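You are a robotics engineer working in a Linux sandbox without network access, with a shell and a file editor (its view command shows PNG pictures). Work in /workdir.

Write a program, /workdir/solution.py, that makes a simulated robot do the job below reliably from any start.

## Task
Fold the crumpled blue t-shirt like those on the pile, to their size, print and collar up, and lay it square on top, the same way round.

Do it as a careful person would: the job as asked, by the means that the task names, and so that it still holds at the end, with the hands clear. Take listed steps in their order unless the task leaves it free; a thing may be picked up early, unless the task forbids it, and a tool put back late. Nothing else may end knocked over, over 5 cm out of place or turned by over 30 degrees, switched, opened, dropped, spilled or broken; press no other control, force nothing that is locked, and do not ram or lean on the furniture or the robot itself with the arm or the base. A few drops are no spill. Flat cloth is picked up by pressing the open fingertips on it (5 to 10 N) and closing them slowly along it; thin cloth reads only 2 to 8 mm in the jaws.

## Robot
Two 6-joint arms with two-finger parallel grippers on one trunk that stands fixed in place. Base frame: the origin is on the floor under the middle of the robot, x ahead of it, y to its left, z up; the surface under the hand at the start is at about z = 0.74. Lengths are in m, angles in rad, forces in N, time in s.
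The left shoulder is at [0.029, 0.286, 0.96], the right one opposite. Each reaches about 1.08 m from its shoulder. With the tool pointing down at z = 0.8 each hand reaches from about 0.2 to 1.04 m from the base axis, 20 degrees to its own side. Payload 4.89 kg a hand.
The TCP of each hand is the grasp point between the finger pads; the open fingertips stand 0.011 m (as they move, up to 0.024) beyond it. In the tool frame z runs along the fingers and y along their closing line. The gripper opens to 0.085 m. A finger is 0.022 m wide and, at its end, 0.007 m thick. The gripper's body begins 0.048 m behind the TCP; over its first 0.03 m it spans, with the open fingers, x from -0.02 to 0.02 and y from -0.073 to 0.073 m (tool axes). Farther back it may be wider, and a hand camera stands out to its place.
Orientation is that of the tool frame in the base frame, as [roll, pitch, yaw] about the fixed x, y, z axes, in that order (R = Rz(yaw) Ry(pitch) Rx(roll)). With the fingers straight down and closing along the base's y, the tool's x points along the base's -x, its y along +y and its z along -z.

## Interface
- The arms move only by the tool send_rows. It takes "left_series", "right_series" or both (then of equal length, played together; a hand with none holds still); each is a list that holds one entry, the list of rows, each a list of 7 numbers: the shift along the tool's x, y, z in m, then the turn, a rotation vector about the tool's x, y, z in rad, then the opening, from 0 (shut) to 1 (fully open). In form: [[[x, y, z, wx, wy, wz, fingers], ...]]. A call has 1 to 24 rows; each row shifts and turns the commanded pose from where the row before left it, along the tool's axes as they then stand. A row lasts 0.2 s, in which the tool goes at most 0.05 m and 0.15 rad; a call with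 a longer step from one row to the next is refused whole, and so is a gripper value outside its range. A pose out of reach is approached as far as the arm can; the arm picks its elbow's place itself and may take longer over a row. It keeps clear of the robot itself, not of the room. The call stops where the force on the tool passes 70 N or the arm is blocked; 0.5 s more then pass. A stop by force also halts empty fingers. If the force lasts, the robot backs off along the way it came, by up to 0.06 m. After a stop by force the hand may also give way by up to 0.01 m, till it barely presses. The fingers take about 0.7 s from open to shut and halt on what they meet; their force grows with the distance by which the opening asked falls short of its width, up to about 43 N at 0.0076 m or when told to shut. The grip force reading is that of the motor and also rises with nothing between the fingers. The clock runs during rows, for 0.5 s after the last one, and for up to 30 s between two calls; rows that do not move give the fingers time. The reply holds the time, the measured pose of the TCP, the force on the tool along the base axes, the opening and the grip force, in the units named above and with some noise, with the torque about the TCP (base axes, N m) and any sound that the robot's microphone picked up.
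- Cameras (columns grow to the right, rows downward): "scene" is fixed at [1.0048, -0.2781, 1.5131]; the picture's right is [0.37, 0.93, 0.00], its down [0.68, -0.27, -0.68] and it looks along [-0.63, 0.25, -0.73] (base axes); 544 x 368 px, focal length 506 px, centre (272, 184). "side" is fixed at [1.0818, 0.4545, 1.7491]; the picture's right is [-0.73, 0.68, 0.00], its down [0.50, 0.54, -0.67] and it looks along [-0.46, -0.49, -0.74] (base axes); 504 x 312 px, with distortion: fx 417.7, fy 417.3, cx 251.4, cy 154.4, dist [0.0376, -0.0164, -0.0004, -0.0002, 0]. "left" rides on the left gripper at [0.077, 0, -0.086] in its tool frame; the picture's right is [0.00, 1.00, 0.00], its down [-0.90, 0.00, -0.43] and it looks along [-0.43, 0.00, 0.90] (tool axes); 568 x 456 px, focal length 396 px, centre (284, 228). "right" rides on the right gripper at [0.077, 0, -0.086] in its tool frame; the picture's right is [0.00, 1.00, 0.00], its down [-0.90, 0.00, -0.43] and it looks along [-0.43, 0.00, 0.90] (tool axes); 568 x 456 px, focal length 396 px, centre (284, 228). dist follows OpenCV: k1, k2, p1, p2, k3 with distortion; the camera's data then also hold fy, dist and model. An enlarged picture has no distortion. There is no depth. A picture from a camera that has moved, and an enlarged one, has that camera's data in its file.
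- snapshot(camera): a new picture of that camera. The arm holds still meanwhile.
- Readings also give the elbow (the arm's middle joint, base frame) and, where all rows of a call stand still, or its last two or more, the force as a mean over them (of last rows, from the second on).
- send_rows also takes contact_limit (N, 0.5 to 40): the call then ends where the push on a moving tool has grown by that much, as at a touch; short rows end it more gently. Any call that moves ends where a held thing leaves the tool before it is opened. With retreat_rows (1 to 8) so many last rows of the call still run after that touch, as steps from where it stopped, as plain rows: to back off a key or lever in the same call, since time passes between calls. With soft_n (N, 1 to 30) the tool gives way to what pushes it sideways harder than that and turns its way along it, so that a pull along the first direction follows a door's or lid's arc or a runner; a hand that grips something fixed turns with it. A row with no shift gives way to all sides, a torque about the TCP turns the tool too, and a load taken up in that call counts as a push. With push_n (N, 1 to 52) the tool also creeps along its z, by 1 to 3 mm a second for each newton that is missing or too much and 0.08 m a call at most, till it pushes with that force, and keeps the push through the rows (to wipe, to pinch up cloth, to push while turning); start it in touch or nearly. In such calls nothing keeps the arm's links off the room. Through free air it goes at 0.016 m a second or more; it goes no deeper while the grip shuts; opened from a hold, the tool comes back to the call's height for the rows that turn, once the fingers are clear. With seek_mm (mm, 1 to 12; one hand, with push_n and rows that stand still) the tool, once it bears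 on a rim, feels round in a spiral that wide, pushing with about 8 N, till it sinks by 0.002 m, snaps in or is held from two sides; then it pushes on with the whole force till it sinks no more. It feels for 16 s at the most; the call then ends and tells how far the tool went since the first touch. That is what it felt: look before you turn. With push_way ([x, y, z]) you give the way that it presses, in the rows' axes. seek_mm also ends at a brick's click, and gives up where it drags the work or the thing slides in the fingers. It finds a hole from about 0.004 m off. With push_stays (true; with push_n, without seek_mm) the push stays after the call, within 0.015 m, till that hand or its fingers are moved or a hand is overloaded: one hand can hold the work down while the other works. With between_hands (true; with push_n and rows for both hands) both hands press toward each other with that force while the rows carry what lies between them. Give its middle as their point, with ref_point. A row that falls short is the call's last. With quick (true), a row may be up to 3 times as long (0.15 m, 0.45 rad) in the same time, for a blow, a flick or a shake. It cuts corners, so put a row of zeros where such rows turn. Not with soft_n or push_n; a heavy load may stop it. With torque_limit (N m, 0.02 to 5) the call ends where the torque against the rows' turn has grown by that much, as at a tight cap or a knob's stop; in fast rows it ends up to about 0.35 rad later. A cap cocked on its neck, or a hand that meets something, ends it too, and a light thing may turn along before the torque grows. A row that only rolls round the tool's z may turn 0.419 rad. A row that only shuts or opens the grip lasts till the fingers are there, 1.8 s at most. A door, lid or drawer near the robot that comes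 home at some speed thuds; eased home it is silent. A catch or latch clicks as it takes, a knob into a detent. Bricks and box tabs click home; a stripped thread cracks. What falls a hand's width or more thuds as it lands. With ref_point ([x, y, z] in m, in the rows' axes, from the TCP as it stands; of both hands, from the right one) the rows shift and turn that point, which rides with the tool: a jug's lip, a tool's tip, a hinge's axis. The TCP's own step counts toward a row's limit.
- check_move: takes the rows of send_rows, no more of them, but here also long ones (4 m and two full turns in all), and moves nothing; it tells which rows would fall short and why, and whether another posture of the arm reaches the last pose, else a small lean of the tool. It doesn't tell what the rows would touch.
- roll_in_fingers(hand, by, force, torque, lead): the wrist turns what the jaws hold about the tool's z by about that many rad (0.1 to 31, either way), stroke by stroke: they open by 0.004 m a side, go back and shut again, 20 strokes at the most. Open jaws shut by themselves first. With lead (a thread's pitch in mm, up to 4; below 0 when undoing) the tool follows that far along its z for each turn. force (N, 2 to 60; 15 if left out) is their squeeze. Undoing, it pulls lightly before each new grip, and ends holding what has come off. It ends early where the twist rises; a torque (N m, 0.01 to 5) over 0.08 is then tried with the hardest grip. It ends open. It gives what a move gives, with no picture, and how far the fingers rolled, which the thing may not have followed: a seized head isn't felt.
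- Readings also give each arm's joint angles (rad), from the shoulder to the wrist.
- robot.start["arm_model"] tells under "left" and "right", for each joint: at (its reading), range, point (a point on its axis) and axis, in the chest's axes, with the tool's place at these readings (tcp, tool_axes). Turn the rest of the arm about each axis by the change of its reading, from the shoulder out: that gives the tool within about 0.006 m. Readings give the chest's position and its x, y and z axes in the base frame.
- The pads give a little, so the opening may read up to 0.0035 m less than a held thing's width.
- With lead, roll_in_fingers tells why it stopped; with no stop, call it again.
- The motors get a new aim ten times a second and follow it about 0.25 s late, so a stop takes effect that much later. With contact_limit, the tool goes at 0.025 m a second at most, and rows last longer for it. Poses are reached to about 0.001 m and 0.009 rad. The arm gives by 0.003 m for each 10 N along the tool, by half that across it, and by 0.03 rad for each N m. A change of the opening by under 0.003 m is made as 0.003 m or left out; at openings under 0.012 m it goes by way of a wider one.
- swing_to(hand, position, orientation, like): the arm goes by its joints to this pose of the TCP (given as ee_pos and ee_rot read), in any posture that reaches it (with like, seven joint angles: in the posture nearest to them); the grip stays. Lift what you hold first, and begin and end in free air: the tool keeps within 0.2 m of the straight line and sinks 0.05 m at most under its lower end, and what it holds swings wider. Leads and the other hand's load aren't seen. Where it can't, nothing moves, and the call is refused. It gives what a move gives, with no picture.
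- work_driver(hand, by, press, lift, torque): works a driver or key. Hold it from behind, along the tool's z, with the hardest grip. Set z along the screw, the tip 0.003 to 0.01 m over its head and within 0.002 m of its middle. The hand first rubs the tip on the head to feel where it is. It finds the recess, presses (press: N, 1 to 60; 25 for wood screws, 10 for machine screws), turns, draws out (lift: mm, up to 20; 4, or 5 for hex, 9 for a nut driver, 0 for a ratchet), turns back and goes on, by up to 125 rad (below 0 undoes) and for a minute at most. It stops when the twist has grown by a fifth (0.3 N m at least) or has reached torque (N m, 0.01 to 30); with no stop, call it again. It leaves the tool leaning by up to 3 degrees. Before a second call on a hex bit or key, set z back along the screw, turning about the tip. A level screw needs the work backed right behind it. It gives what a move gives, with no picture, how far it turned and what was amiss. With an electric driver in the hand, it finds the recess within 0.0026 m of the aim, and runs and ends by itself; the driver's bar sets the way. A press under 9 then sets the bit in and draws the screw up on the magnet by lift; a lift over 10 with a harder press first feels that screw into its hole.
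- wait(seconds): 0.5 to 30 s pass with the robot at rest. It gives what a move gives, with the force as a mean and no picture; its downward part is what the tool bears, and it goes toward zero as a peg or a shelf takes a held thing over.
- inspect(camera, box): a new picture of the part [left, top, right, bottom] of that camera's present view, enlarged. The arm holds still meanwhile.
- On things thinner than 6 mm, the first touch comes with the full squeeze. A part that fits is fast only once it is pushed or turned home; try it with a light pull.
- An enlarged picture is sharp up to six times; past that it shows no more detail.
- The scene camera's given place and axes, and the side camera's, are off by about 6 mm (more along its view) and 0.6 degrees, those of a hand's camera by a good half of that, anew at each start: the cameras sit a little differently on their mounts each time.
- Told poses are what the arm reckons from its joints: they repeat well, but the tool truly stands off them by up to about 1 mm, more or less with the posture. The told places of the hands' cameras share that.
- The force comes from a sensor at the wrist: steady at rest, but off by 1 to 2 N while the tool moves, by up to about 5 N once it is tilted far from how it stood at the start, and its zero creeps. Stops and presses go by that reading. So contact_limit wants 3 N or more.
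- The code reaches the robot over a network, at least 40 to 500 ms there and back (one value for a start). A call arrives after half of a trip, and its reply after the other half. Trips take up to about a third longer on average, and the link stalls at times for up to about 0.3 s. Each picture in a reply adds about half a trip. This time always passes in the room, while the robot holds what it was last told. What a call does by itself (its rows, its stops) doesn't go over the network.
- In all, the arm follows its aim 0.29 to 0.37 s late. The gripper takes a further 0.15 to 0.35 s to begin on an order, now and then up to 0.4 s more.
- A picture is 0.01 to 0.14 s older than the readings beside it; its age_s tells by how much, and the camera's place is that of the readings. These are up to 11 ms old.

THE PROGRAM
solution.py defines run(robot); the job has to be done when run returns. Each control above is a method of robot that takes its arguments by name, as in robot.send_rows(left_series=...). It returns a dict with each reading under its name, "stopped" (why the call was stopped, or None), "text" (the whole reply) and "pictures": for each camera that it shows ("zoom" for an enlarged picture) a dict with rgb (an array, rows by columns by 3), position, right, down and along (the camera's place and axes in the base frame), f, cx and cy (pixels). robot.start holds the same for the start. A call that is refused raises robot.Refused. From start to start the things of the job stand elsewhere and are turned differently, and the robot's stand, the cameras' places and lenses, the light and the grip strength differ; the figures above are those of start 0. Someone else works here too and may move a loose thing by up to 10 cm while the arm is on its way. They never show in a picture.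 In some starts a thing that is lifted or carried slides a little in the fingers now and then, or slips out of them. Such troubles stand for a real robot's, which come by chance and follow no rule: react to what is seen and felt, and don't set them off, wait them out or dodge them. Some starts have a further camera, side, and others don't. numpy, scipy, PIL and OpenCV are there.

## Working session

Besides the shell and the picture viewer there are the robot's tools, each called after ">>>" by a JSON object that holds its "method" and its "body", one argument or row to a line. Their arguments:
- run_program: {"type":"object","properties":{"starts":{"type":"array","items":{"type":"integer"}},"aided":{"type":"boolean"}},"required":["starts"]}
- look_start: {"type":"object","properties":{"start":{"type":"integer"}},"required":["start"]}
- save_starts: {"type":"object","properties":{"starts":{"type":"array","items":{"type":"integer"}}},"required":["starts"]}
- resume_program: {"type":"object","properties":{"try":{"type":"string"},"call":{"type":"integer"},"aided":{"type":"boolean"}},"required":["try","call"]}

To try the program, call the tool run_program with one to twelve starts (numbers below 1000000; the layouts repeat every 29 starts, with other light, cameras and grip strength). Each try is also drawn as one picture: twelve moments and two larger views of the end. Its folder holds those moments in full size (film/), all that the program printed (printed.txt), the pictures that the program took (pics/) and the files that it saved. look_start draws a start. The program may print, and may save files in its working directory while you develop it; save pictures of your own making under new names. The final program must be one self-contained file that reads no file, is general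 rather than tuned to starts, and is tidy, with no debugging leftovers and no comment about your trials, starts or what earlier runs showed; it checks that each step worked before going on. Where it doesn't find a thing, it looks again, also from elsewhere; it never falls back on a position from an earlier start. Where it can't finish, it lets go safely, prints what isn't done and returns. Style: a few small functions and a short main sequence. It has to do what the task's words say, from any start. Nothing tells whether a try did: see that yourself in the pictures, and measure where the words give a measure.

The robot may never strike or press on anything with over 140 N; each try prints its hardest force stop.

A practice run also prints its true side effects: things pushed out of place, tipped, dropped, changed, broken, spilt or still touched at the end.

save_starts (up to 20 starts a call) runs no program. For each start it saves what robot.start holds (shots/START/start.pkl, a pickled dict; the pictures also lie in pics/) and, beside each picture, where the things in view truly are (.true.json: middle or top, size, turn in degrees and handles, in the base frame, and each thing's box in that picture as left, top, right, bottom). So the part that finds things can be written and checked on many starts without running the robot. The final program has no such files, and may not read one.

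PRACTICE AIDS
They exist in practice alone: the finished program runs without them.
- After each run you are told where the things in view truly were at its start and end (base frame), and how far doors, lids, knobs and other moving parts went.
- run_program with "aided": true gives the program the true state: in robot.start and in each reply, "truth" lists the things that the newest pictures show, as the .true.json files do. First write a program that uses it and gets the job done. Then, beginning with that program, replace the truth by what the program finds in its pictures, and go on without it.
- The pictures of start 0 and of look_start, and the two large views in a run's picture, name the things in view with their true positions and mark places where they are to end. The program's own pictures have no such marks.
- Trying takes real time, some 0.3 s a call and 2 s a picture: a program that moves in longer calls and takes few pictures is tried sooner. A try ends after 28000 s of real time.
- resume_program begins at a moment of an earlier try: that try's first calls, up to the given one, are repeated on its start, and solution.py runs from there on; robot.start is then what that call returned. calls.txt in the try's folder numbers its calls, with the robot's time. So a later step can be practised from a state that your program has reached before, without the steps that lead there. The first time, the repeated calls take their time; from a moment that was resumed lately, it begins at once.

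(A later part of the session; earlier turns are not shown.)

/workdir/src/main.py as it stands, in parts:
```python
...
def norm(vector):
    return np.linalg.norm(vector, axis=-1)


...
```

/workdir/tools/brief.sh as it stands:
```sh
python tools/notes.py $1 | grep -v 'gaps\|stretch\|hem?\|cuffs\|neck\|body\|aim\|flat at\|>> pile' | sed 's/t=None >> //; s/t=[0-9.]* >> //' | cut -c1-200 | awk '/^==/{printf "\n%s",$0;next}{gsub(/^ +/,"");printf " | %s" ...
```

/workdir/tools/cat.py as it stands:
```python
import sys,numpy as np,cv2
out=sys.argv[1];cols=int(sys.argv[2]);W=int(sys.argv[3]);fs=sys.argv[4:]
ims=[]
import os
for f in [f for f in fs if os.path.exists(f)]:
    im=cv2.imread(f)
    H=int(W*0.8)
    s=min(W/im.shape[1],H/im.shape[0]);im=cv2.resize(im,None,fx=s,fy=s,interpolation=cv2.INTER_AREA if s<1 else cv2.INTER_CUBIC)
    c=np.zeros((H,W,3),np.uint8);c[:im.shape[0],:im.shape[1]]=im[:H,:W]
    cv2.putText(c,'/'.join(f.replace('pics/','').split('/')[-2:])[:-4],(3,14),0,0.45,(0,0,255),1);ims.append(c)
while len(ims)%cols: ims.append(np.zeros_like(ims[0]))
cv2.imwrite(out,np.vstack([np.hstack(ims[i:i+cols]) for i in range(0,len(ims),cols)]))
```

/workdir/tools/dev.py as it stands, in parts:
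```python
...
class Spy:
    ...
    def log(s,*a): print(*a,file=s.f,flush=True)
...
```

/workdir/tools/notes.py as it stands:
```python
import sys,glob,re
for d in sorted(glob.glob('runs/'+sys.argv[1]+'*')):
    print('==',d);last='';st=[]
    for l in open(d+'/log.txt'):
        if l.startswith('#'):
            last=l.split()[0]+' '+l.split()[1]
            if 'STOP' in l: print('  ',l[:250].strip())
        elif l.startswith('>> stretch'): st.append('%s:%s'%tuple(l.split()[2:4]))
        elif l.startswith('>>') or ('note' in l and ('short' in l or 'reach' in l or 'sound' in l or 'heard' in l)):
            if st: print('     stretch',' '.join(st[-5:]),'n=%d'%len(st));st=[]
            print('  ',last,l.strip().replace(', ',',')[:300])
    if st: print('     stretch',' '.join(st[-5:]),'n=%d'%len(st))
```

```bash
cd /workdir && sh tools/brief.sh 038
```

```text
== runs/038_start101 | >> layout 37261 {'snap': 0,'tilt': 0.14} | #7 site [0.68,0.1] 0.958 berth [-0.04,-0.16] [0.673,-0.282] | #17 aside [0.0,0.04] 0.0 | #62 misfit 0.0 0.0 | #77 hem out 0.041 | #79 catch 6.0 | #91 hem out 0.025 | #93 catch 4.8 | #98 strip 0.481 0.221 0.234 0.205 2.144 | #98 SETBACK Setback('the sides are not folded straight') | #109 site [0.68,0.1] 0.958 berth [0.0,0.0] [0.655,-0.294] | #113 aside [0.0,0.03] 0.0 | #209 SETBACK Setback('the shirt does not lie flat') | #220 site [0.68,0.1] 0.958 berth [0.0,0.0] [0.654,-0.293] | #224 aside [0.0,0.04] 0.0 | #268 misfit 20.6 0.0 | #282 misfit 14.52 0.0 | #295 misfit 2.88 0.0 | #295 SETBACK Setback('the shirt lies face up') | #305 back [0.0,0.0] 12.833
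== runs/038_start102 | >> layout 36286 {'snap': 0,'tilt': 0.08} | #7 site [0.65,0.2] 0.985 berth [0.0,0.0] [0.543,-0.239] | #11 aside [0.02,0.04] 0.0 | #56 misfit 0.0 0.0 | #71 hem out 0.064 | #85 hem out 0.075 | #92 strip 0.493 0.197 0.207 0.189 -2.198 | #95 MISS | #97 strip 0.482 0.199 0.206 0.189 -1.964 | #108 packet 0.24 0.206 0.226 0.913 | #108 neat [0.0,0.0,0.004,0.016] 0.839 0.803 51.14 [-0.035,-0.001] | #108 SETBACK Setback('the shirt is not folded neatly') | #119 site [0.65,0.2] 0.985 berth [0.0,0.0] [0.543,-0.24] | #123 aside [0.01,0.04] 0.0 | #128 SETBACK Setback('the shirt does not hang loose') | #143 site [0.65,0.2] 0.985 berth [0.0,0.0] [0.542,-0.239] | #147 aside [0.01,0.04] 0.0 | #152 SETBACK Setback('the shirt does not hang loose')
== runs/038_start109 | >> layout 34649 {'snap': 0,'tilt': 0.14} | #7 site [0.65,-0.2] 0.985 berth [0.04,0.36] [0.844,0.176] | #18 aside [0.01,-0.02] 0.78 | #51 misfit 0.0 0.0 | #66 hem out 0.067 | #80 hem out 0.071 | #87 strip 0.477 0.185 0.198 0.181 4.254 | #87 SETBACK Setback('the sides are not folded straight') | #98 site [0.65,-0.2] 0.985 berth [0.0,0.0] [0.848,0.174] | #102 aside [0.01,-0.02] 0.78 | #174 misfit 0.04 0.0 | #174 SETBACK Setback('the shirt lies face up') | #185 site [0.65,-0.2] 0.985 berth [0.0,0.0] [0.847,0.174] | #189 aside [0.02,-0.03] 0.78 | #197 MISS | #239 misfit 4.6 0.0 | #239 SETBACK Setback('the shirt lies face up') | #250 back [0.0,-0.0] -34.277
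== runs/038_start117 | >> layout 33606 {'snap': 0,'tilt': 0.08} | #7 site [0.78,0.0] 1.007 berth [0.0,-0.2] [0.753,-0.442] | #15 aside [0.0,0.04] 0.0 | #62 misfit 0.0 0.0 | #77 hem out 0.066 | #91 hem out 0.035 | #93 catch 3.6 | #98 strip 0.481 0.215 0.23 0.205 -3.082 | #98 SETBACK Setback('the sides are not folded straight') | #109 site [0.78,0.0] 1.007 berth [0.0,0.0] [0.753,-0.448] | #113 aside [0.0,0.03] 0.0 | #169 misfit 0.0 0.0 | #184 hem out 0.066 | #198 hem out 0.066 | #205 strip 0.479 0.186 0.196 0.181 -2.402 | #216 packet 0.234 0.186 0.197 0.933 | #216 neat [-0.0,-0.0,-0.005,-0.003] 0.884 0.832 56.14 [-0.035,0.008] | #216 stand [-0.13,0.08] | #224 slid [0.019,-0.008] | #226 packet 0.234 0.187 0.197 0.937 | #226 neat [0.002,0.002,-0.005,-0.003] 0.89 0.838 56.52 [-0.035,0.008] | #234 neat [0.005,0.003,0.007,-0.003] 0.892 0.886 55.0 [-0.034,0.002] | #240 back [-0.004,-0.005] -19.722
== runs/038_start124 | >> layout 35908 {'snap': 0,'tilt': 0.08} | #7 site [0.79,0.0] 1.016 berth [0.08,-0.04] [0.784,-0.404] | #17 aside [0.01,0.04] 0.0 | #62 misfit 0.0 0.0 | #77 hem out 0.057 | #91 hem out 0.064 | #98 strip 0.474 0.199 0.209 0.188 -3.947 | #109 packet 0.234 0.193 0.208 0.941 | #109 neat [-0.001,-0.001,-0.0,0.0] 0.877 0.807 52.98 [-0.021,0.002] | #109 stand [-0.17,0.05] | #117 slid [0.015,-0.01] | #119 packet 0.234 0.193 0.208 0.943 | #119 neat [-0.0,-0.0,0.0,0.001] 0.874 0.811 53.2 [-0.022,0.003] | #127 neat [0.005,0.007,0.006,0.001] 0.899 0.856 56.44 [-0.015,0.001] | #133 back [-0.001,0.005] -37.117 | #133 SETBACK Setback('the shirt does not lie square on the pile') | #159 aside [0.03,0.04] 0.0 | #203 t=475.8 note left hand out of reach,approached as far as the arm can: row 17 (row 17: joint 3 at its end (1 is at the shoulder); short by 0.03 m and 0.087 rad) | #203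 SETBACK Short('the left hand fell short') | #215 site [0.79,0.01] 1.019 berth [0.0,0.0] [0.776,-0.401] | #219 aside [0.02,0.04] 0.0 | #280 SETBACK Setback('the shirt is still bunched up') | #290 back [0.025,-0.01] -32.829 | #296 back [0.006,0.005] -35.362
== runs/038_start130 | >> layout 37261 {'snap': 0,'tilt': 0.14} | #7 site [0.69,0.1] 0.966 berth [-0.04,-0.16] [0.678,-0.279] | #17 aside [0.0,0.04] 0.0 | #61 misfit 0.0 0.0 | #76 hem out 0.062 | #90 hem out 0.07 | #97 strip 0.486 0.191 0.204 0.186 -3.179 | #108 packet 0.245 0.194 0.203 0.926 | #108 neat [0.007,0.007,-0.0,-0.002] 0.898 0.811 52.32 [-0.042,-0.0] | #108 stand [0.0,0.0] | #110 packet 0.245 0.195 0.203 0.925 | #110 neat [0.007,0.007,-0.0,-0.002] 0.901 0.81 52.28 [-0.042,-0.0] | #118 neat [0.005,0.005,0.006,-0.003] 0.892 0.887 53.76 [-0.038,-0.006] | #124 back [-0.005,-0.006] 11.31
== runs/038_start138 | >> layout 35537 {'snap': 0,'tilt': 0.14} | #7 site [0.65,-0.2] 0.985 berth [0.08,0.36] [0.869,0.162] | #18 aside [0.02,-0.02] 0.78 | #51 misfit 0.0 0.0 | #66 hem out 0.049 | #68 catch 4.1 | #80 hem out 0.087 | #87 strip 0.485 0.201 0.219 0.191 -5.294 | #98 packet 0.252 0.202 0.217 0.889 | #98 neat [0.007,0.007,0.005,0.005] 0.858 0.667 43.06 [-0.05,-0.011] | #98 SETBACK Setback('the shirt is not folded neatly') | #109 site [0.65,-0.2] 0.985 berth [0.0,0.0] [0.868,0.156] | #113 aside [0.02,-0.02] 0.78 | #118 SETBACK Setback('the shirt does not hang loose') | #132 site [0.65,-0.2] 0.985 berth [0.0,0.0] [0.869,0.155] | #137 MISS | #142 MISS | #146 aside [0.02,-0.02] 0.78 | #151 SETBACK Setback('the shirt does not hang loose') | #165 back [0.0,-0.0] -30.354
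== runs/038_start146 | >> layout 34321 {'snap': 0,'tilt': 0.14} | #7 site [0.79,0.0] 1.016 berth [0.04,-0.16] [0.804,-0.406] | #17 aside [0.0,0.03] 0.0 | #77 misfit 0.0 0.0 | #92 hem out 0.07 | #106 hem out 0.032 | #108 catch 4.7 | #113 strip 0.479 0.215 0.227 0.206 -2.217 | #124 packet 0.242 0.22 0.232 0.908 | #124 neat [0.004,0.004,0.013,0.013] 0.864 0.875 54.22 [-0.042,0.002] | #124 stand [-0.16,0.04] | #132 slid [0.022,-0.007] | #134 packet 0.241 0.221 0.232 0.913 | #134 neat [0.004,0.004,0.012,0.014] 0.871 0.877 54.18 [-0.04,0.003] | #142 neat [0.004,0.014,0.018,0.018] 0.872 0.913 53.08 [-0.037,0.003] | #148 back [0.004,0.014] -25.463 | #148 SETBACK Setback('the shirt does not lie square on the pile') | #173 aside [0.01,0.02] 0.0 | #271 SETBACK Setback('the shirt does not lie flat') | #282 site [0.79,0.0] 1.016 berth [0.0,0.0] [0.783,-0.408] | #286 aside [0.01,0.03] 0.0 | #351 t=770.8 note left hand out of reach,approached as far as the arm can: row 1 (row 1: joint 3 at its end (1 is at the shoulder); short by 0.005 m and 0.017 rad) | #351 SETBACK Short('the left hand fell short') | #362 back [0.0,0.0] -25.462
== runs/038_start90 | >> layout 35507 {'snap': 0,'tilt': 0.14} | #7 site [0.66,0.21] 0.999 berth [0.0,0.0] [0.671,-0.183] | #11 aside [0.0,0.04] 0.0 | #42 misfit 0.0 0.0 | #57 hem out 0.05 | #59 catch 3.3 | #71 hem out 0.069 | #78 strip 0.49 0.201 0.21 0.191 -1.432 | #89 packet 0.241 0.204 0.21 0.933 | #89 neat [0.002,0.002,0.002,0.0] 0.909 0.856 51.56 [-0.047,-0.003] | #89 stand [0.0,0.0] | #91 packet 0.241 0.204 0.21 0.933 | #91 neat [0.002,0.002,0.002,0.0] 0.908 0.855 51.68 [-0.048,-0.002] | #98 neat [0.004,0.02,0.003,0.0] 0.854 0.875 50.54 [-0.041,-0.003]
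== runs/038_start92 | >> layout 34642 {'snap': 0,'tilt': 0.08} | #7 site [0.74,0.11] 1.015 berth [0.0,0.0] [0.731,-0.301] | #11 aside [0.02,0.03] 0.0 | #56 misfit 0.0 0.0 | #71 hem out 0.063 | #85 hem out 0.063 | #92 strip 0.492 0.201 0.208 0.194 -0.065 | #104 packet 0.225 0.2 0.208 0.952 | #104 neat [-0.006,-0.006,0.001,0.001] 0.917 0.854 53.86 [-0.027,0.007] | #104 stand [-0.07,-0.0] | #110 slid [0.008,-0.002] | #112 packet 0.226 0.2 0.208 0.951 | #112 neat [-0.003,-0.003,-0.001,-0.0] 0.917 0.85 53.62 [-0.027,0.007] | #120 neat [0.004,0.008,0.016,-0.001] 0.866 0.895 55.36 [-0.022,0.001] | #124 back [-0.01,0.002] -34.563
== runs/038_start93 | >> layout 32853 {'snap': 0,'tilt': 0.14} | #7 site [0.78,0.01] 1.01 berth [0.0,0.0] [0.828,-0.382] | #11 aside [0.0,0.06] 0.0 | #43 misfit 0.0 0.0 | #58 hem out 0.066 | #72 hem out 0.046 | #74 catch 4.8 | #79 strip 0.483 0.203 0.21 0.188 -4.823 | #90 packet 0.24 0.195 0.21 0.913 | #90 neat [0.002,0.002,0.002,0.001] 0.851 0.884 54.7 [-0.045,-0.001] | #90 stand [-0.19,0.0] | #96 slid [0.015,-0.001] | #98 packet 0.24 0.195 0.211 0.913 | #98 neat [0.005,0.005,0.003,0.002] 0.848 0.886 54.68 [-0.046,-0.001] | #106 neat [-0.001,0.013,0.011,0.006] 0.904 0.933 54.14 [-0.045,-0.004] | #110 back [-0.005,-0.006] -25.602
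== runs/038_start95 | >> layout 33382 {'snap': 0,'tilt': 0.08} | #7 site [0.78,0.11] 1.051 berth [0.0,0.0] [0.727,-0.337] | #11 aside [0.0,0.05] 0.0 | #55 misfit 0.0 0.0 | #70 hem out 0.058 | #84 hem out 0.018 | #86 catch 6.8 | #91 strip 0.486 0.196 0.201 0.186 -0.572 | #102 packet 0.235 0.196 0.206 0.951 | #102 neat [-0.002,-0.002,-0.002,-0.001] 0.907 0.853 56.74 [-0.03,0.006] | #102 stand [-0.08,0.01] | #110 slid [0.018,-0.01] | #112 packet 0.237 0.196 0.206 0.943 | #112 neat [-0.001,-0.001,-0.002,-0.001] 0.898 0.858 56.54 [-0.029,0.006] | #120 neat [-0.002,0.019,0.003,0.002] 0.879 0.875 56.8 [-0.028,0.004] | #126 back [-0.001,0.006] -31.088
```

```bash
cd /workdir && python tools/cat.py view/a.png 8 240 $(for s in 101 117 146 138 109 102; do ls runs/038_start$s/d*_{flat,side,strip,packet}.png 2>/dev/null | sort | head -7; ls runs/038_start$s/d*_hem.png | head -1; done)
```

```text
(no output)
```

View /workdir/view/a.png

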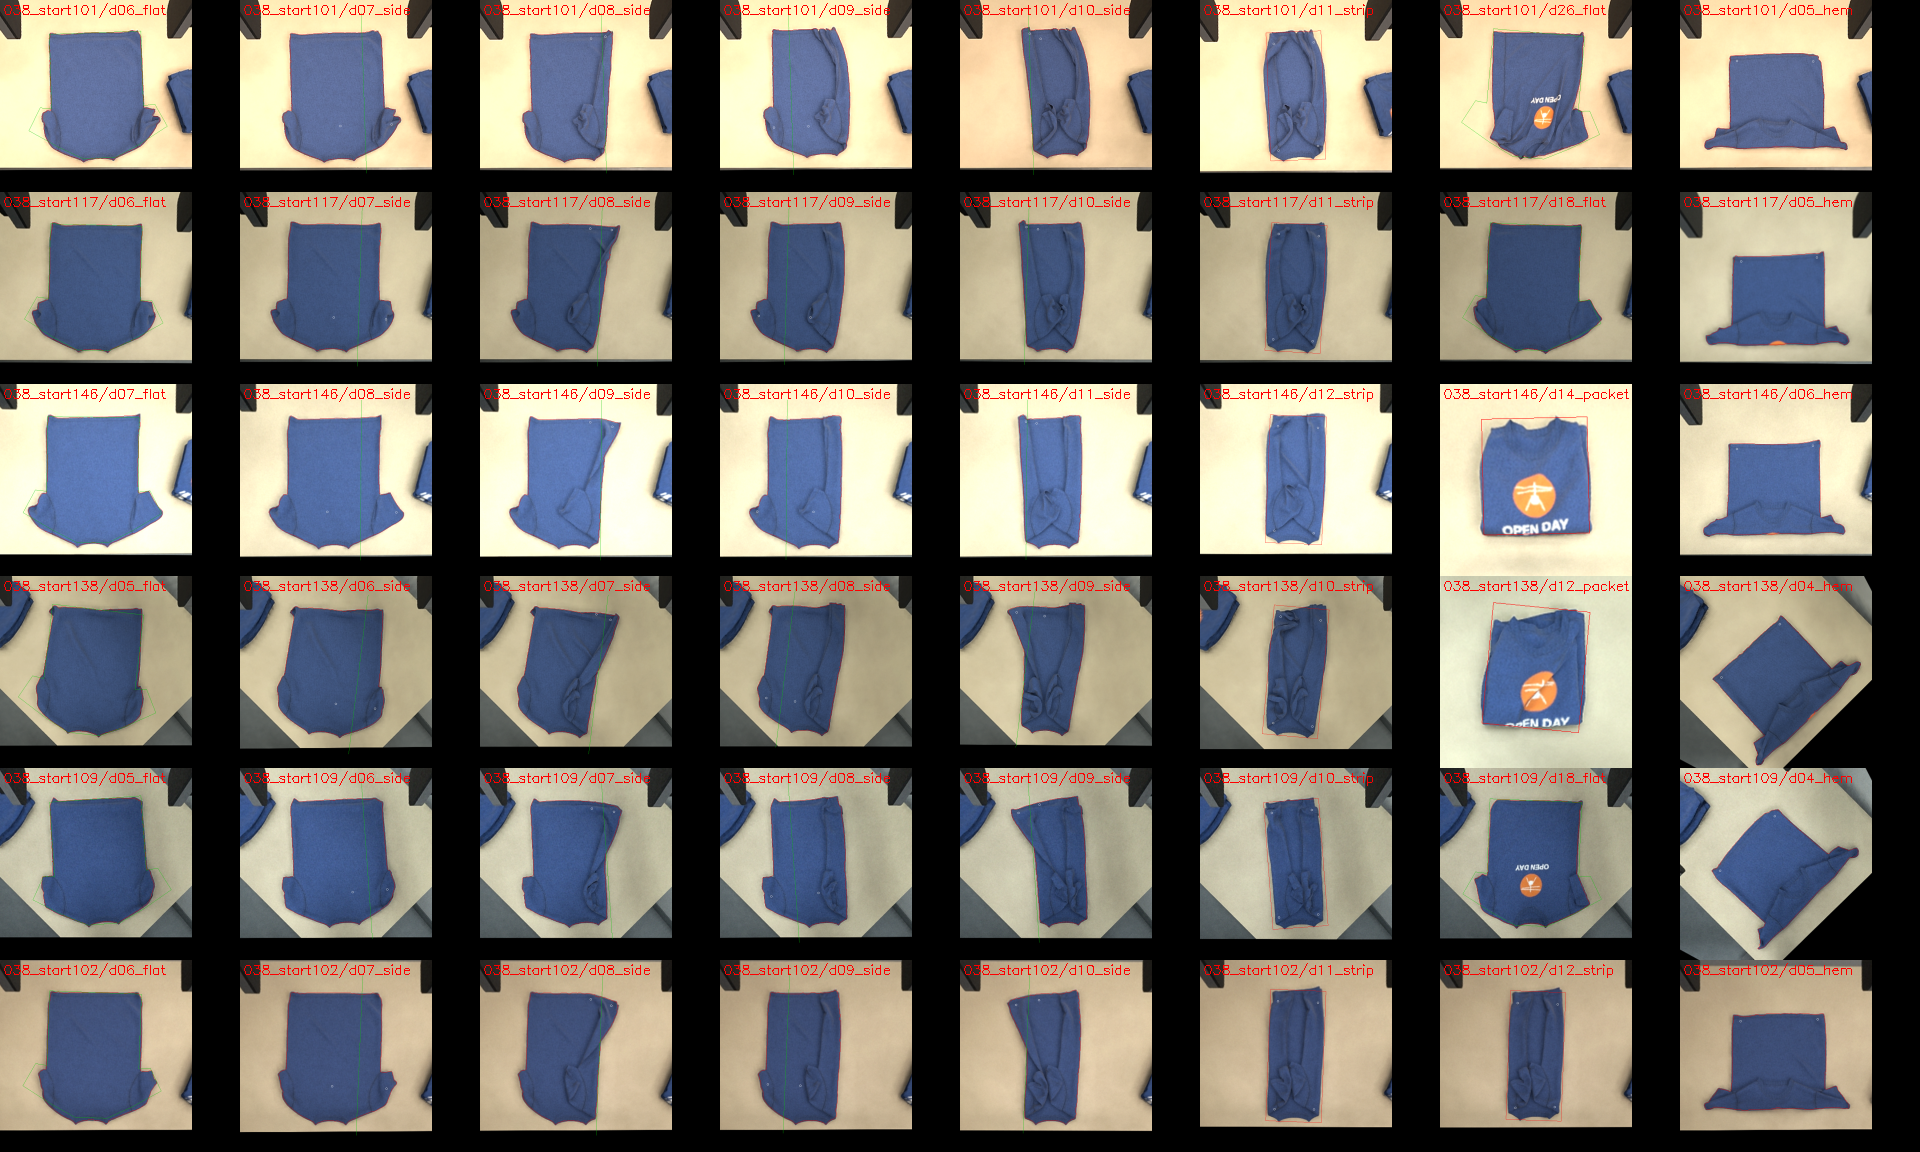

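```bash
cd /workdir && cat > tools/t18.py <<'E'
import glob,re,sys,numpy as np
for d in sorted(sum((glob.glob(f'runs/{b}_*') for b in sys.argv[1:]),[]),key=lambda d:(int(d.split('start')[1])%29,d)):
    L=open(d+'/log.txt').read().split('\n');s=int(d.split('start')[1])
    for i,l in enumerate(L):
        if l.startswith('>> flat at'):
            a,b=[np.array(eval(x)) for x in re.findall(r'\[.*?\]',l)];v=(a-b)/np.linalg.norm(a-b);u=np.array([v[1],-v[0]]);o=(a+b)/2-0.23*u
            out=[];last=None;first=True
            for m in L[i+1:]:
                if m.startswith('#') and 'push_n' in m: last=m
                if m.startswith('>> gaps') and first:
                    p=np.array(eval(re.search(r'[LR] (\[.*?\])',last).group(1)));out.append('pick %.3f gap %s'%((p[:2]-o)@v,m.split()[2]));first=False
                if m.startswith('>> hem out'): out.append('OUT %.3f'%float(m.split()[3]))
                if m.startswith('>> catch'): out.append('catch '+m.split()[2])
                if m.startswith('>> hem out'): first=None
                elif first is None and (m.startswith('>> gaps') or m.startswith('>> catch')): first=True
                if m.startswith('>> strip'): out.append('| '+' '.join(m.split()[3:5]));break
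                if 'SETBACK' in m: break
            print('L%02d %s'%(s%29,d[5:]),o.round(2),' '.join(out))
E
python tools/t18.py 033 035 036 037 038
```

```text
L00 035_start58 [0.67 0.1 ] pick -0.229 gap [2.3] OUT 0.062 pick 0.217 gap [3.0] OUT 0.038 catch 6.1 | 0.212 0.22
L00 035_start58 [0.67 0.08] pick -0.234 gap [2.3] OUT 0.058 pick 0.182 gap [3.4] OUT 0.072 | 0.199 0.216
L00 037_start87 [0.69 0.11] pick -0.237 gap [2.5] OUT 0.067 pick 0.165 gap [5.5] OUT 0.070 | 0.197 0.204
L01 035_start59 [0.78 0.16] pick -0.238 gap [2.8] OUT 0.064
L01 037_start88 [0.79 0.15] pick -0.236 gap [2.3] OUT 0.048 catch 3.5 pick 0.208 gap [4.1] OUT 0.060 | 0.2 0.218
L01 038_start117 [0.79 0.01] pick -0.205 gap [2.4] OUT 0.066 pick 0.201 gap [2.4] OUT 0.035 catch 3.6 | 0.215 0.23
L01 038_start117 [0.79 0.01] pick -0.230 gap [3.2] OUT 0.066 pick 0.187 gap [4.4] OUT 0.066 | 0.186 0.196
L01 038_start146 [0.79 0.01] pick -0.238 gap [2.5] OUT 0.070 pick 0.213 gap [2.5] OUT 0.032 catch 4.7 | 0.215 0.227
L02 035_start60 [0.62 0.15] pick -0.192 gap [2.7] OUT 0.061 pick 0.180 gap [3.5] OUT 0.066 | 0.195 0.207
L02 037_start89 [0.62 0.14] pick -0.179 gap [3.5] OUT 0.072 pick 0.170 gap [3.5] OUT 0.076 | 0.195 0.203
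L03 038_start90 [0.67 0.22] pick -0.209 gap [2.4] OUT 0.050 catch 3.3 pick 0.180 gap [2.9] OUT 0.069 | 0.201 0.21
L04 035_start62 [0.67 0.  ] pick -0.202 gap [5.3] OUT 0.068 pick 0.168 gap [4.2] OUT 0.067 | 0.209 0.22
L05 035_start63 [0.71 0.13] pick -0.187 gap [3.1] OUT 0.067 pick 0.174 gap [1.9] OUT 0.075 | 0.226 0.232
L05 038_start92 [0.75 0.11] pick -0.213 gap [4.8] OUT 0.063 pick 0.187 gap [2.9] OUT 0.063 | 0.201 0.208
L06 035_start64 [0.77 0.  ] pick -0.227 gap [3.6] OUT 0.063 pick 0.223 gap [4.0] OUT 0.068 | 0.202 0.21
L06 038_start93 [0.79 0.02] pick -0.237 gap [2.9] OUT 0.066 pick 0.230 gap [2.3] OUT 0.046 catch 4.8 | 0.203 0.21
L07 036_start65 [0.67 0.05] pick -0.179 gap [4.3] OUT 0.065 pick 0.233 gap [3.2] OUT 0.022 catch 5.2 | 0.209 0.219
L07 036_start65 [0.67 0.05] pick -0.206 gap [4.1] OUT 0.044 catch 4.3 pick 0.229 gap [2.4] OUT 0.070 | 0.209 0.221
L07 036_start65 [0.67 0.04] pick -0.195 gap [2.8] OUT 0.070 pick 0.211 gap [2.8] OUT 0.069 | 0.21 0.217
L08 036_start66 [0.75 0.1 ] pick -0.211 gap [3.1] OUT 0.060 pick 0.162 gap [2.3] OUT 0.085 | 0.207 0.222
L08 038_start124 [ 0.79 -0.  ] pick -0.235 gap [2.9] OUT 0.057 pick 0.206 gap [3.6] OUT 0.064 | 0.199 0.209
L08 038_start95 [0.78 0.11] pick -0.209 gap [4.6] OUT 0.058 pick 0.227 gap [4.2] OUT 0.018 catch 6.8 | 0.196 0.201
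L09 033_start38 [0.7  0.01] pick -0.224 gap [2.4] OUT 0.057 pick 0.178 gap [4.0] OUT 0.082 | 0.206 0.212
L09 036_start67 [0.71 0.  ] pick -0.234 gap [3.2] OUT 0.057 pick 0.210 gap [3.6] OUT 0.065 | 0.202 0.213
L10 033_start39 [0.6  0.16] pick -0.235 gap [2.5] OUT 0.060 pick 0.187 gap [4.0] OUT 0.081 | 0.212 0.235
L10 036_start68 [0.62 0.15] pick -0.221 gap [3.5] OUT 0.064 pick 0.232 gap [2.7] OUT 0.041 catch 4.9 | 0.213 0.221
L11 036_start69 [0.67 0.09] pick -0.240 gap [2.6] OUT 0.066 pick 0.229 gap [3.2] OUT 0.017 catch 6.1 | 0.203 0.214
L11 036_start69 [0.68 0.09] pick -0.209 gap [2.6] OUT 0.060 pick 0.233 gap [2.9] OUT 0.015 catch 6.1 | 0.211 0.219
L12 033_start41 [0.6  0.12] pick -0.215 gap [3.2] OUT 0.058 pick 0.196 gap [4.0] OUT 0.095 | 0.212 0.219
L12 036_start70 [0.61 0.13] pick -0.195 gap [3.6] OUT 0.061 pick 0.192 gap [4.0] OUT 0.069 | 0.192 0.205
L13 033_start42 [0.59 0.07] pick -0.208 gap [2.5] OUT 0.059 pick 0.223 gap [2.9] OUT 0.072 | 0.207 0.223
L13 036_start71 [0.61 0.04] pick -0.230 gap [2.3] OUT 0.016 catch 4.3 pick 0.224 gap [2.3] OUT 0.032 catch 5.2 | 0.212 0.225
L13 036_start71 [0.61 0.05] pick -0.203 gap [2.3] OUT 0.058 pick 0.181 gap [4.3] OUT 0.078 | 0.205 0.212
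L14 033_start43 [0.67 0.28] pick -0.234 gap [2.7] OUT 0.065 pick 0.196 gap [4.3] OUT 0.068 | 0.21 0.221
L14 036_start72 [0.68 0.29] pick -0.195 gap [3.1] OUT 0.061 pick 0.156 gap [5.3] OUT 0.086 | 0.194 0.205
L14 038_start101 [0.69 0.09] pick -0.199 gap [2.8] OUT 0.041 catch 6.0 pick 0.170 gap [3.6] OUT 0.025 catch 4.8 | 0.221 0.234
L14 038_start130 [0.69 0.11] pick -0.234 gap [2.7] OUT 0.062 pick 0.163 gap [5.7] OUT 0.070 | 0.191 0.204
L15 033_start44 [0.56 0.18] pick -0.192 gap [4.3] OUT 0.065 pick 0.162 gap [4.7] OUT 0.079 | 0.2 0.207
L15 036_start73 [0.65 0.23] pick -0.203 gap [2.8] OUT 0.059 pick 0.179 gap [2.8] OUT 0.072 | 0.204 0.213
L15 036_start73 [0.66 0.22] pick -0.189 gap [4.8] OUT 0.041 catch 3.6 pick 0.169 gap [4.4] OUT 0.066 | 0.205 0.218
L15 038_start102 [0.66 0.21] pick -0.205 gap [2.5] OUT 0.064 pick 0.165 gap [3.6] OUT 0.075 | 0.197 0.207
L16 033_start45 [0.59 0.11] pick -0.186 gap [3.5] OUT 0.061 pick 0.171 gap [5.1] OUT 0.082 | 0.198 0.209
L16 036_start74 [0.61 0.12] pick -0.191 gap [3.6] OUT 0.066 pick 0.173 gap [4.7] OUT 0.068 | 0.196 0.203
L17 033_start46 [0.59 0.01] pick -0.181 gap [3.5] OUT 0.050 pick 0.181 gap [3.2] OUT 0.084 | 0.204 0.226
L17 035_start75 [0.58 0.  ] pick -0.186 gap [3.6] OUT 0.068 pick 0.188 gap [2.0] OUT 0.069 | 0.206 0.214
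L18 033_start47 [0.65 0.14] pick -0.217 gap [2.8] OUT 0.062 pick 0.236 gap [2.8] OUT 0.055 | 0.2 0.207
L18 036_start76 [0.67 0.13] pick -0.231 gap [2.1] OUT 0.071 pick 0.223 gap [4.7] OUT 0.050 | 0.212 0.219
L18 036_start76 [0.68 0.13] pick -0.189 gap [3.6] OUT 0.066 pick 0.235 gap [3.6] OUT 0.029 catch 4.7 | 0.212 0.221
L20 033_start49 [0.67 0.14] pick -0.204 gap [3.8] OUT 0.060 pick 0.232 gap [2.6] OUT 0.040 catch 3.8 | 0.209 0.215
L20 037_start78 [0.69 0.13] pick -0.182 gap [3.6] OUT 0.069 pick 0.176 gap [6.0] OUT 0.069 | 0.194 0.202
L21 033_start50 [0.58 0.1 ] pick -0.180 gap [4.4] OUT 0.069 pick 0.167 gap [4.0] OUT 0.065 | 0.201 0.216
L21 037_start79 [0.62 0.11] pick -0.195 gap [3.6] OUT 0.060 pick 0.171 gap [3.6] OUT 0.066 | 0.19 0.2
L22 038_start109 [ 0.66 -0.22] pick -0.167 gap [4.3] OUT 0.067 pick 0.194 gap [3.7] OUT 0.071 | 0.185 0.198
L22 038_start138 [ 0.65 -0.18] pick -0.178 gap [5.2] OUT 0.049 catch 4.1 pick 0.159 gap [3.7] OUT 0.087 | 0.201 0.219
L23 033_start52 [0.72 0.  ] pick -0.240 gap [3.1] OUT 0.064 pick 0.180 gap [3.6] OUT 0.089 | 0.215 0.222
L23 037_start81 [0.74 0.01] pick -0.231 gap [3.2] OUT 0.059 pick 0.168 gap [5.3] OUT 0.066 | 0.197 0.21
L24 035_start53 [0.61 0.13] pick -0.194 gap [4.0] OUT 0.062 pick 0.162 gap [2.9] OUT 0.069 | 0.209 0.221
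L24 037_start82 [0.62 0.14] pick -0.186 gap [3.5] OUT 0.068 pick 0.188 gap [3.3] OUT 0.064 | 0.194 0.214
L25 035_start54 [0.58 0.06] pick -0.179 gap [4.5] OUT 0.050 pick 0.174 gap [3.3] OUT 0.067 | 0.196 0.207
L25 037_start83 [0.62 0.08] pick -0.194 gap [3.6] OUT 0.063 pick 0.169 gap [3.9] OUT 0.064 | 0.19 0.204
L26 035_start55 [0.77 0.03] pick -0.201 gap [4.0] OUT 0.061 pick 0.219 gap [2.3] OUT 0.071 | 0.202 0.211
L26 037_start84 [0.79 0.02] pick -0.236 gap [1.9] OUT 0.065 pick 0.171 gap [3.5] OUT 0.070 | 0.197 0.204
L27 037_start85 [0.67 0.01] pick -0.192 gap [3.3] OUT 0.071 pick 0.164 gap [6.9] OUT 0.067 | 0.193 0.208
L28 035_start57 [0.65 0.19] pick -0.190 gap [3.6] OUT 0.041 catch 4.3 pick 0.169 gap [3.6] OUT 0.075 | 0.216 0.226
L28 037_start86 [0.65 0.2 ] pick -0.205 gap [2.3] OUT 0.069 pick 0.162 gap [4.0] OUT 0.069 | 0.199 0.206
```

```bash
cd /workdir && for f in src/main_018.py src/main_021.py src/main_030.py src/main_032.py; do echo "== $f"; awk '/^def fold_side/,/^def fold_in_half/' $f | grep -v '#dev' | head -45; done; ls runs | sed 's/_start.*//' | uniq -c | tr '\n' ' '; cat tools/res.py src/r2.py; ls *.md notes* 2>/dev/null
```

```text
== src/main_018.py
def fold_side(arms, outline, crease, side):
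    """Turns the side of the shirt and its sleeve in over the crease."""
    out = side * crease.v
    picks = [corner(outline, crease.u + 0.8 * out, 0.022), corner(outline, out - 0.3 * crease.u, 0.018)]
    hands = min(HANDS, HANDS[::-1], key=lambda pair: max(map(arms.reach, pair, picks)))
    moves = {h: (xy, xy - 2 * ((xy - crease.origin) @ out - 0.005) * out) for h, xy in zip(hands, picks)}
    pinch(arms, dict(zip(hands, picks)), 0.035)
    fold_over(arms, moves, 0.016)


def fold_sides(arms, desk, outline, frame):
    width = desk.pile.width + 0.004
    fold_side(arms, outline, Frame(frame.at(0, -width / 2), frame.u), -1)
    outline, _ = find_shirt(arms, desk, frame.origin)
    edge = edge_line(outline, frame, -1, -0.17, 0.19)
    fold_side(arms, outline, Frame(edge.at(0, width), edge.u), 1)


@retried
def fold_in_half(arms, desk):
== src/main_021.py
def fold_side(arms, desk, outline, crease, hand):
    """Turns that hand's side of the shirt in over the crease: the hem's corner, then the sleeve."""
    for find, short, height in ((hem_corner, 0.006, 0.014), (sleeve_end, 0, 0.022)):
        along, across = crease.local(find(outline, crease, hand).xy)
        fold_in(arms, desk, hand, find, crease, crease.at(along - short, SIDE[hand] * 0.008 - across), height)


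def fold_sides(arms, desk, outline, frame):
    width = desk.pile.width + 0.004
    fold_side(arms, desk, outline, Frame(frame.at(0, -width / 2), frame.u), "right")
    outline, _ = find_shirt(arms, desk, frame.origin)
    edge = edge_line(outline, frame, -1, -0.17, 0.19)
    middle = (edge.at(0, width) + frame.at(0, width / 2)) / 2
    fold_side(arms, desk, outline, Frame(middle, edge.u + frame.u), "left")


@retried
def fold_in_half(arms, desk):
== src/main_030.py
def fold_side(arms, desk, outline, crease, hand):
    """Turns that hand's side of the shirt in over the crease: the sleeve, then the hem's corner if it lags."""
    for find, height in ((sleeve_end, 0.022), (hem_corner, 0.014)):
        fold_in(arms, desk, hand, find, crease, outline, height)


def fold_sides(arms, desk):
    calibrate(arms, desk)
    outline, _ = find_shirt(arms, desk)
    frame = flat_frame(outline, desk.site)
    for hand in ("right", "left"):
        fold_side(arms, desk, outline, Frame(frame.at(0, SIDE[hand] * desk.pile.width / 2), frame.u), hand)


@retried
def fold_in_half(arms, desk):
== src/main_032.py
def fold_sides(arms, desk):
    calibrate(arms, desk)
    outline, _ = find_shirt(arms, desk)
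    frame = flat_frame(outline, desk.site)
    for hand in ("right", "left"):
        crease = Frame(frame.at(0, SIDE[hand] * desk.pile.width / 2), frame.u)
        fold_sleeve(arms, desk, hand, crease)
        fold_hem(arms, desk, hand, crease, outline)


@retried
def fold_in_half(arms, desk):
      1 002       1 004      12 005       6 006       6 007       1 008       1 009       1 010       1 011       1 012       1 013       1 014      12 015       5 016       1 017       6 018       6 019       6 020       6 021       6 022       1 023       1 024       1 025       1 026       1 027       1 028       1 029       1 030       6 031       6 032      12 033       1 034      12 035      12 036      12 037      12 038 def resumed(robot,layout,site,aim=(0,0)):
    """dev: Arms and Desk for a resumed try"""
    s0=_pickle.load(open('/workdir/shots/0/start.pkl','rb'))
    robot.start.setdefault('arm_model',s0['arm_model']); robot.start.setdefault('pictures',{})
    if not robot.start['pictures']: robot.start['pictures']={'scene':0}
    robot=Spy(robot); arms=Arms(robot); arms.aim_error['left']+=aim
    for h in HANDS:
        g=robot.start[h+'_finger_gap']; arms.gap[h]=0 if g<0.012 else min(g,OPEN)
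    t=_pickle.load(open('/workdir/tools/tables.pkl','rb'))[layout]
    pile=Packet(Frame(t['pile'],np.array([np.cos(t['yaw']),np.sin(t['yaw'])])),0.239,0.206,0.778,None)
    return arms,Desk(filled(t['box']),pile,Frame(site,np.array([1.,0])))
VAR.update(snap=1,tilt=0.22,dz=1)
def run(robot):
    arms,desk=resumed(robot,24,(0.6,0.12),(-0.005,-0.004))
    pile=desk.pile._replace(frame=Frame((0.596,-0.322),np.array([1.,-0.03])))
    hand='right'; xy=np.array([0.71,0.12])
    view = see(picture_of(arms, hand, xy, 1.12), TABLE + 0.012)
    patches = outlines(view.cloth & desk.top & ~covered(pile, 0.012))
    packet, length, width = box(patches[0], desk.site.u)
    span=width-0.044
    picks = {h: rim(patches[0], packet.at(0, SIDE[h] * span / 2), -packet.u, 0.032) for h in HANDS}
    pinch(arms, desk, picks, 0.05, 0.22)
    def two(F,a,z,t=0): return {h:x._replace(tilt=-SIDE[h]*t) for h,x in abreast(F,a,span,z,True).items()}
    P=pile.frame;T=pile.top
    arms.move(two(packet,-0.07,TABLE+0.12),two(packet,0.0,T+length+0.02),two(P,0.02,T+length+0.02,0.2),speed=0.16,rest=2); cams(arms)
    place0=arms.place
    arms.place=lambda h: place0(h)._replace(tilt=-SIDE[h]*0.2,yaw=-SIDE[h]*np.pi/2)
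    arms.move(two(P,0.0,T+length-0.03,0.2),two(P,-0.07,T+length-0.08,0.2),two(P,-0.15,T+0.07,0.2),two(P,-0.19,T+0.015,0.2),speed=0.12); cams(arms)
    arms.move(two(P,-0.14,T+0.015,0.2),speed=0.08); cams(arms)
    arms.move(two(P,-0.088,T+0.02,0.2),speed=0.08); cams(arms)
    arms.grip(HANDS, 0.022)
    arms.move(two(P,-0.15,T+0.04,0.2),speed=0.08); cams(arms)
    arms.move(two(P,-0.15,T+0.14,0),speed=0.15)
    arms.place=place0
    view = see(picture_of(arms, hand, pile.frame.origin, 1.2, pile.frame.yaw), pile.top + 0.015)
    show('final', pile.frame.origin, [corners_of(*pile[:3])], [], half=0.2)
```

```bash
cd /workdir && python tools/cat.py view/a.png 10 190 $(for s in 101 146 124; do ls runs/038_start$s/d*.png | grep -v "side\|pile\|strip\|packet\|final" | tail -n +5 | head -20; done)
```

```text
(no output)
```

View /workdir/view/a.png

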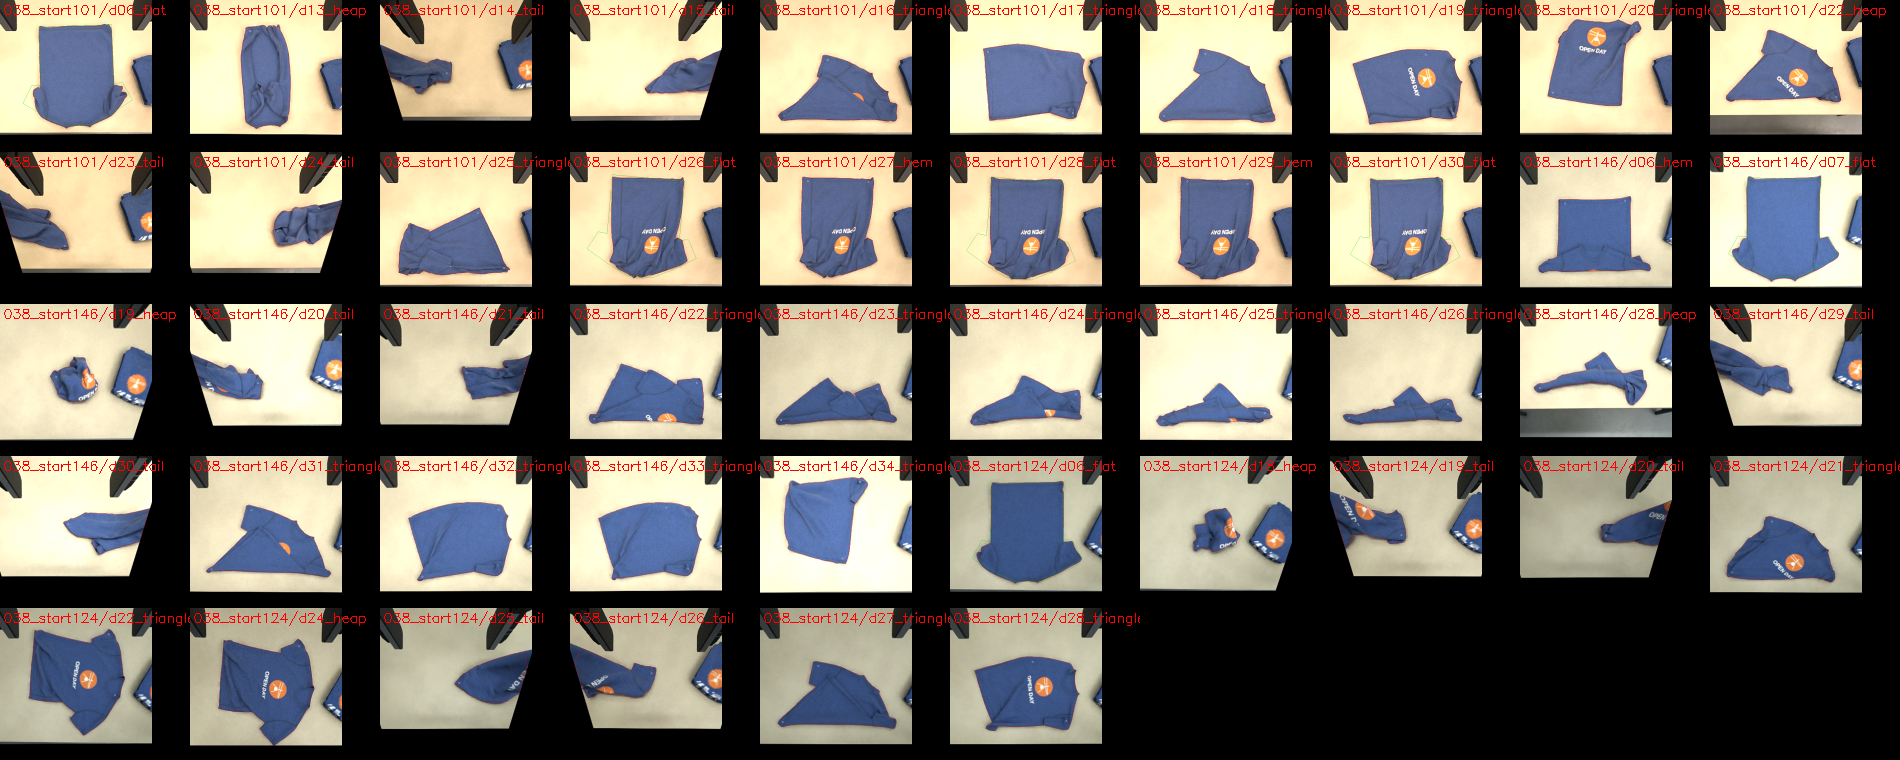

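```bash
cd /workdir && python tools/cat.py view/a.png 8 240 $(for s in 102 138 109; do ls runs/038_start$s/d*.png | grep -v "side\|pile\|strip\|final" | tail -n +5 | head -20; done) runs/038_start124/d1[4-7]*.png; grep -n -B8 'hang loose' runs/038_start102/log.txt | cut -c1-200; python tools/notes.py 038_start102 | sed -n 18,34p
```

```text
207->> gaps [4.0]
208->> aside [0.01, 0.04] 0.0
209-#124 t=288.0 real=59/1450 send_rows [6]   L [0.6749, 0.2909, 1.0103] F[-0.4, -0.2, -0.8] gap 0.0036 34.5
210-#125 t=291.1 real=70/1521 send_rows [11]   L [0.5795, 0.1403, 1.3642] F[-1.0, 0.0, -1.2] gap 0.0032 34.5 | R [0.4499, -0.4403, 1.0739] F[0.4, 0.4, -0.2] gap 0.0853 0.1
211-#126 t=294.5 real=70/1591 send_rows [12]   L [0.6319, 0.4907, 1.0648] F[-0.2, -0.4, -0.8] gap 0.0032 34.8
212-#127 t=298.0 real=28/1619 send_rows [13]   R [0.4857, 0.0895, 1.1437] F[0.5, -0.6, -0.5] gap 0.0853 0.1
213-#128 t=None real=3/1622 snapshot  {'camera': 'right'}  
214-      note taken
215:>> SETBACK Setback('the shirt does not hang loose')
--
242->> gaps [2.2]
243->> aside [0.01, 0.04] 0.0
244-#148 t=338.9 real=18/1837 send_rows [6]   L [0.6648, 0.3861, 1.0122] F[0.0, 0.1, -1.1] gap 0.0022 34.5
245-#149 t=341.8 real=16/1853 send_rows [10]   L [0.579, 0.1394, 1.3635] F[-0.4, 0.3, -1.2] gap 0.0022 34.6 | R [0.4497, -0.4402, 1.074] F[0.4, 0.1, 0.3] gap 0.0853 0.0
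246-#150 t=345.1 real=17/1870 send_rows [12]   L [0.6303, 0.4908, 1.0657] F[-0.3, 0.0, -0.6] gap 0.0022 34.3
247-#151 t=348.7 real=17/1887 send_rows [13]   R [0.4848, 0.0901, 1.1421] F[0.0, -0.7, 0.4] gap 0.0853 0.0
248-#152 t=None real=2/1889 snapshot  {'camera': 'right'}  
249-      note taken
250:>> SETBACK Setback('the shirt does not hang loose')
   #56 t=None >> neck 0.007 0.112 -0.003
   #56 t=None >> misfit 0.0 0.0
   #60 t=None >> aim 0.002 -0.001
   #62 t=None >> body 0.351 0.494 -2.212 -0.48
   #62 t=None >> neck 0.009 0.112 -0.003
   #62 t=None >> flat at [0.893,0.373] [0.879,0.03]
   #66 t=147.4 >> gaps [2.5]
   #71 t=None >> hem out 0.064
   #73 t=166.7 >> gaps [2.9]
   #80 t=184.7 >> gaps [3.6]
   #85 t=None >> hem out 0.075
   #87 t=202.0 >> gaps [4.0]
   #92 t=None >> body 0.197 0.493 -0.829 -3.568
   #92 t=None >> neck -0.001 0.112 -0.004
   #92 t=None >> strip 0.493 0.197 0.207 0.189 -2.198
   #94 t=220.4 >> gaps [0.0,2.9]
   #95 t=222.7 >> MISS
```

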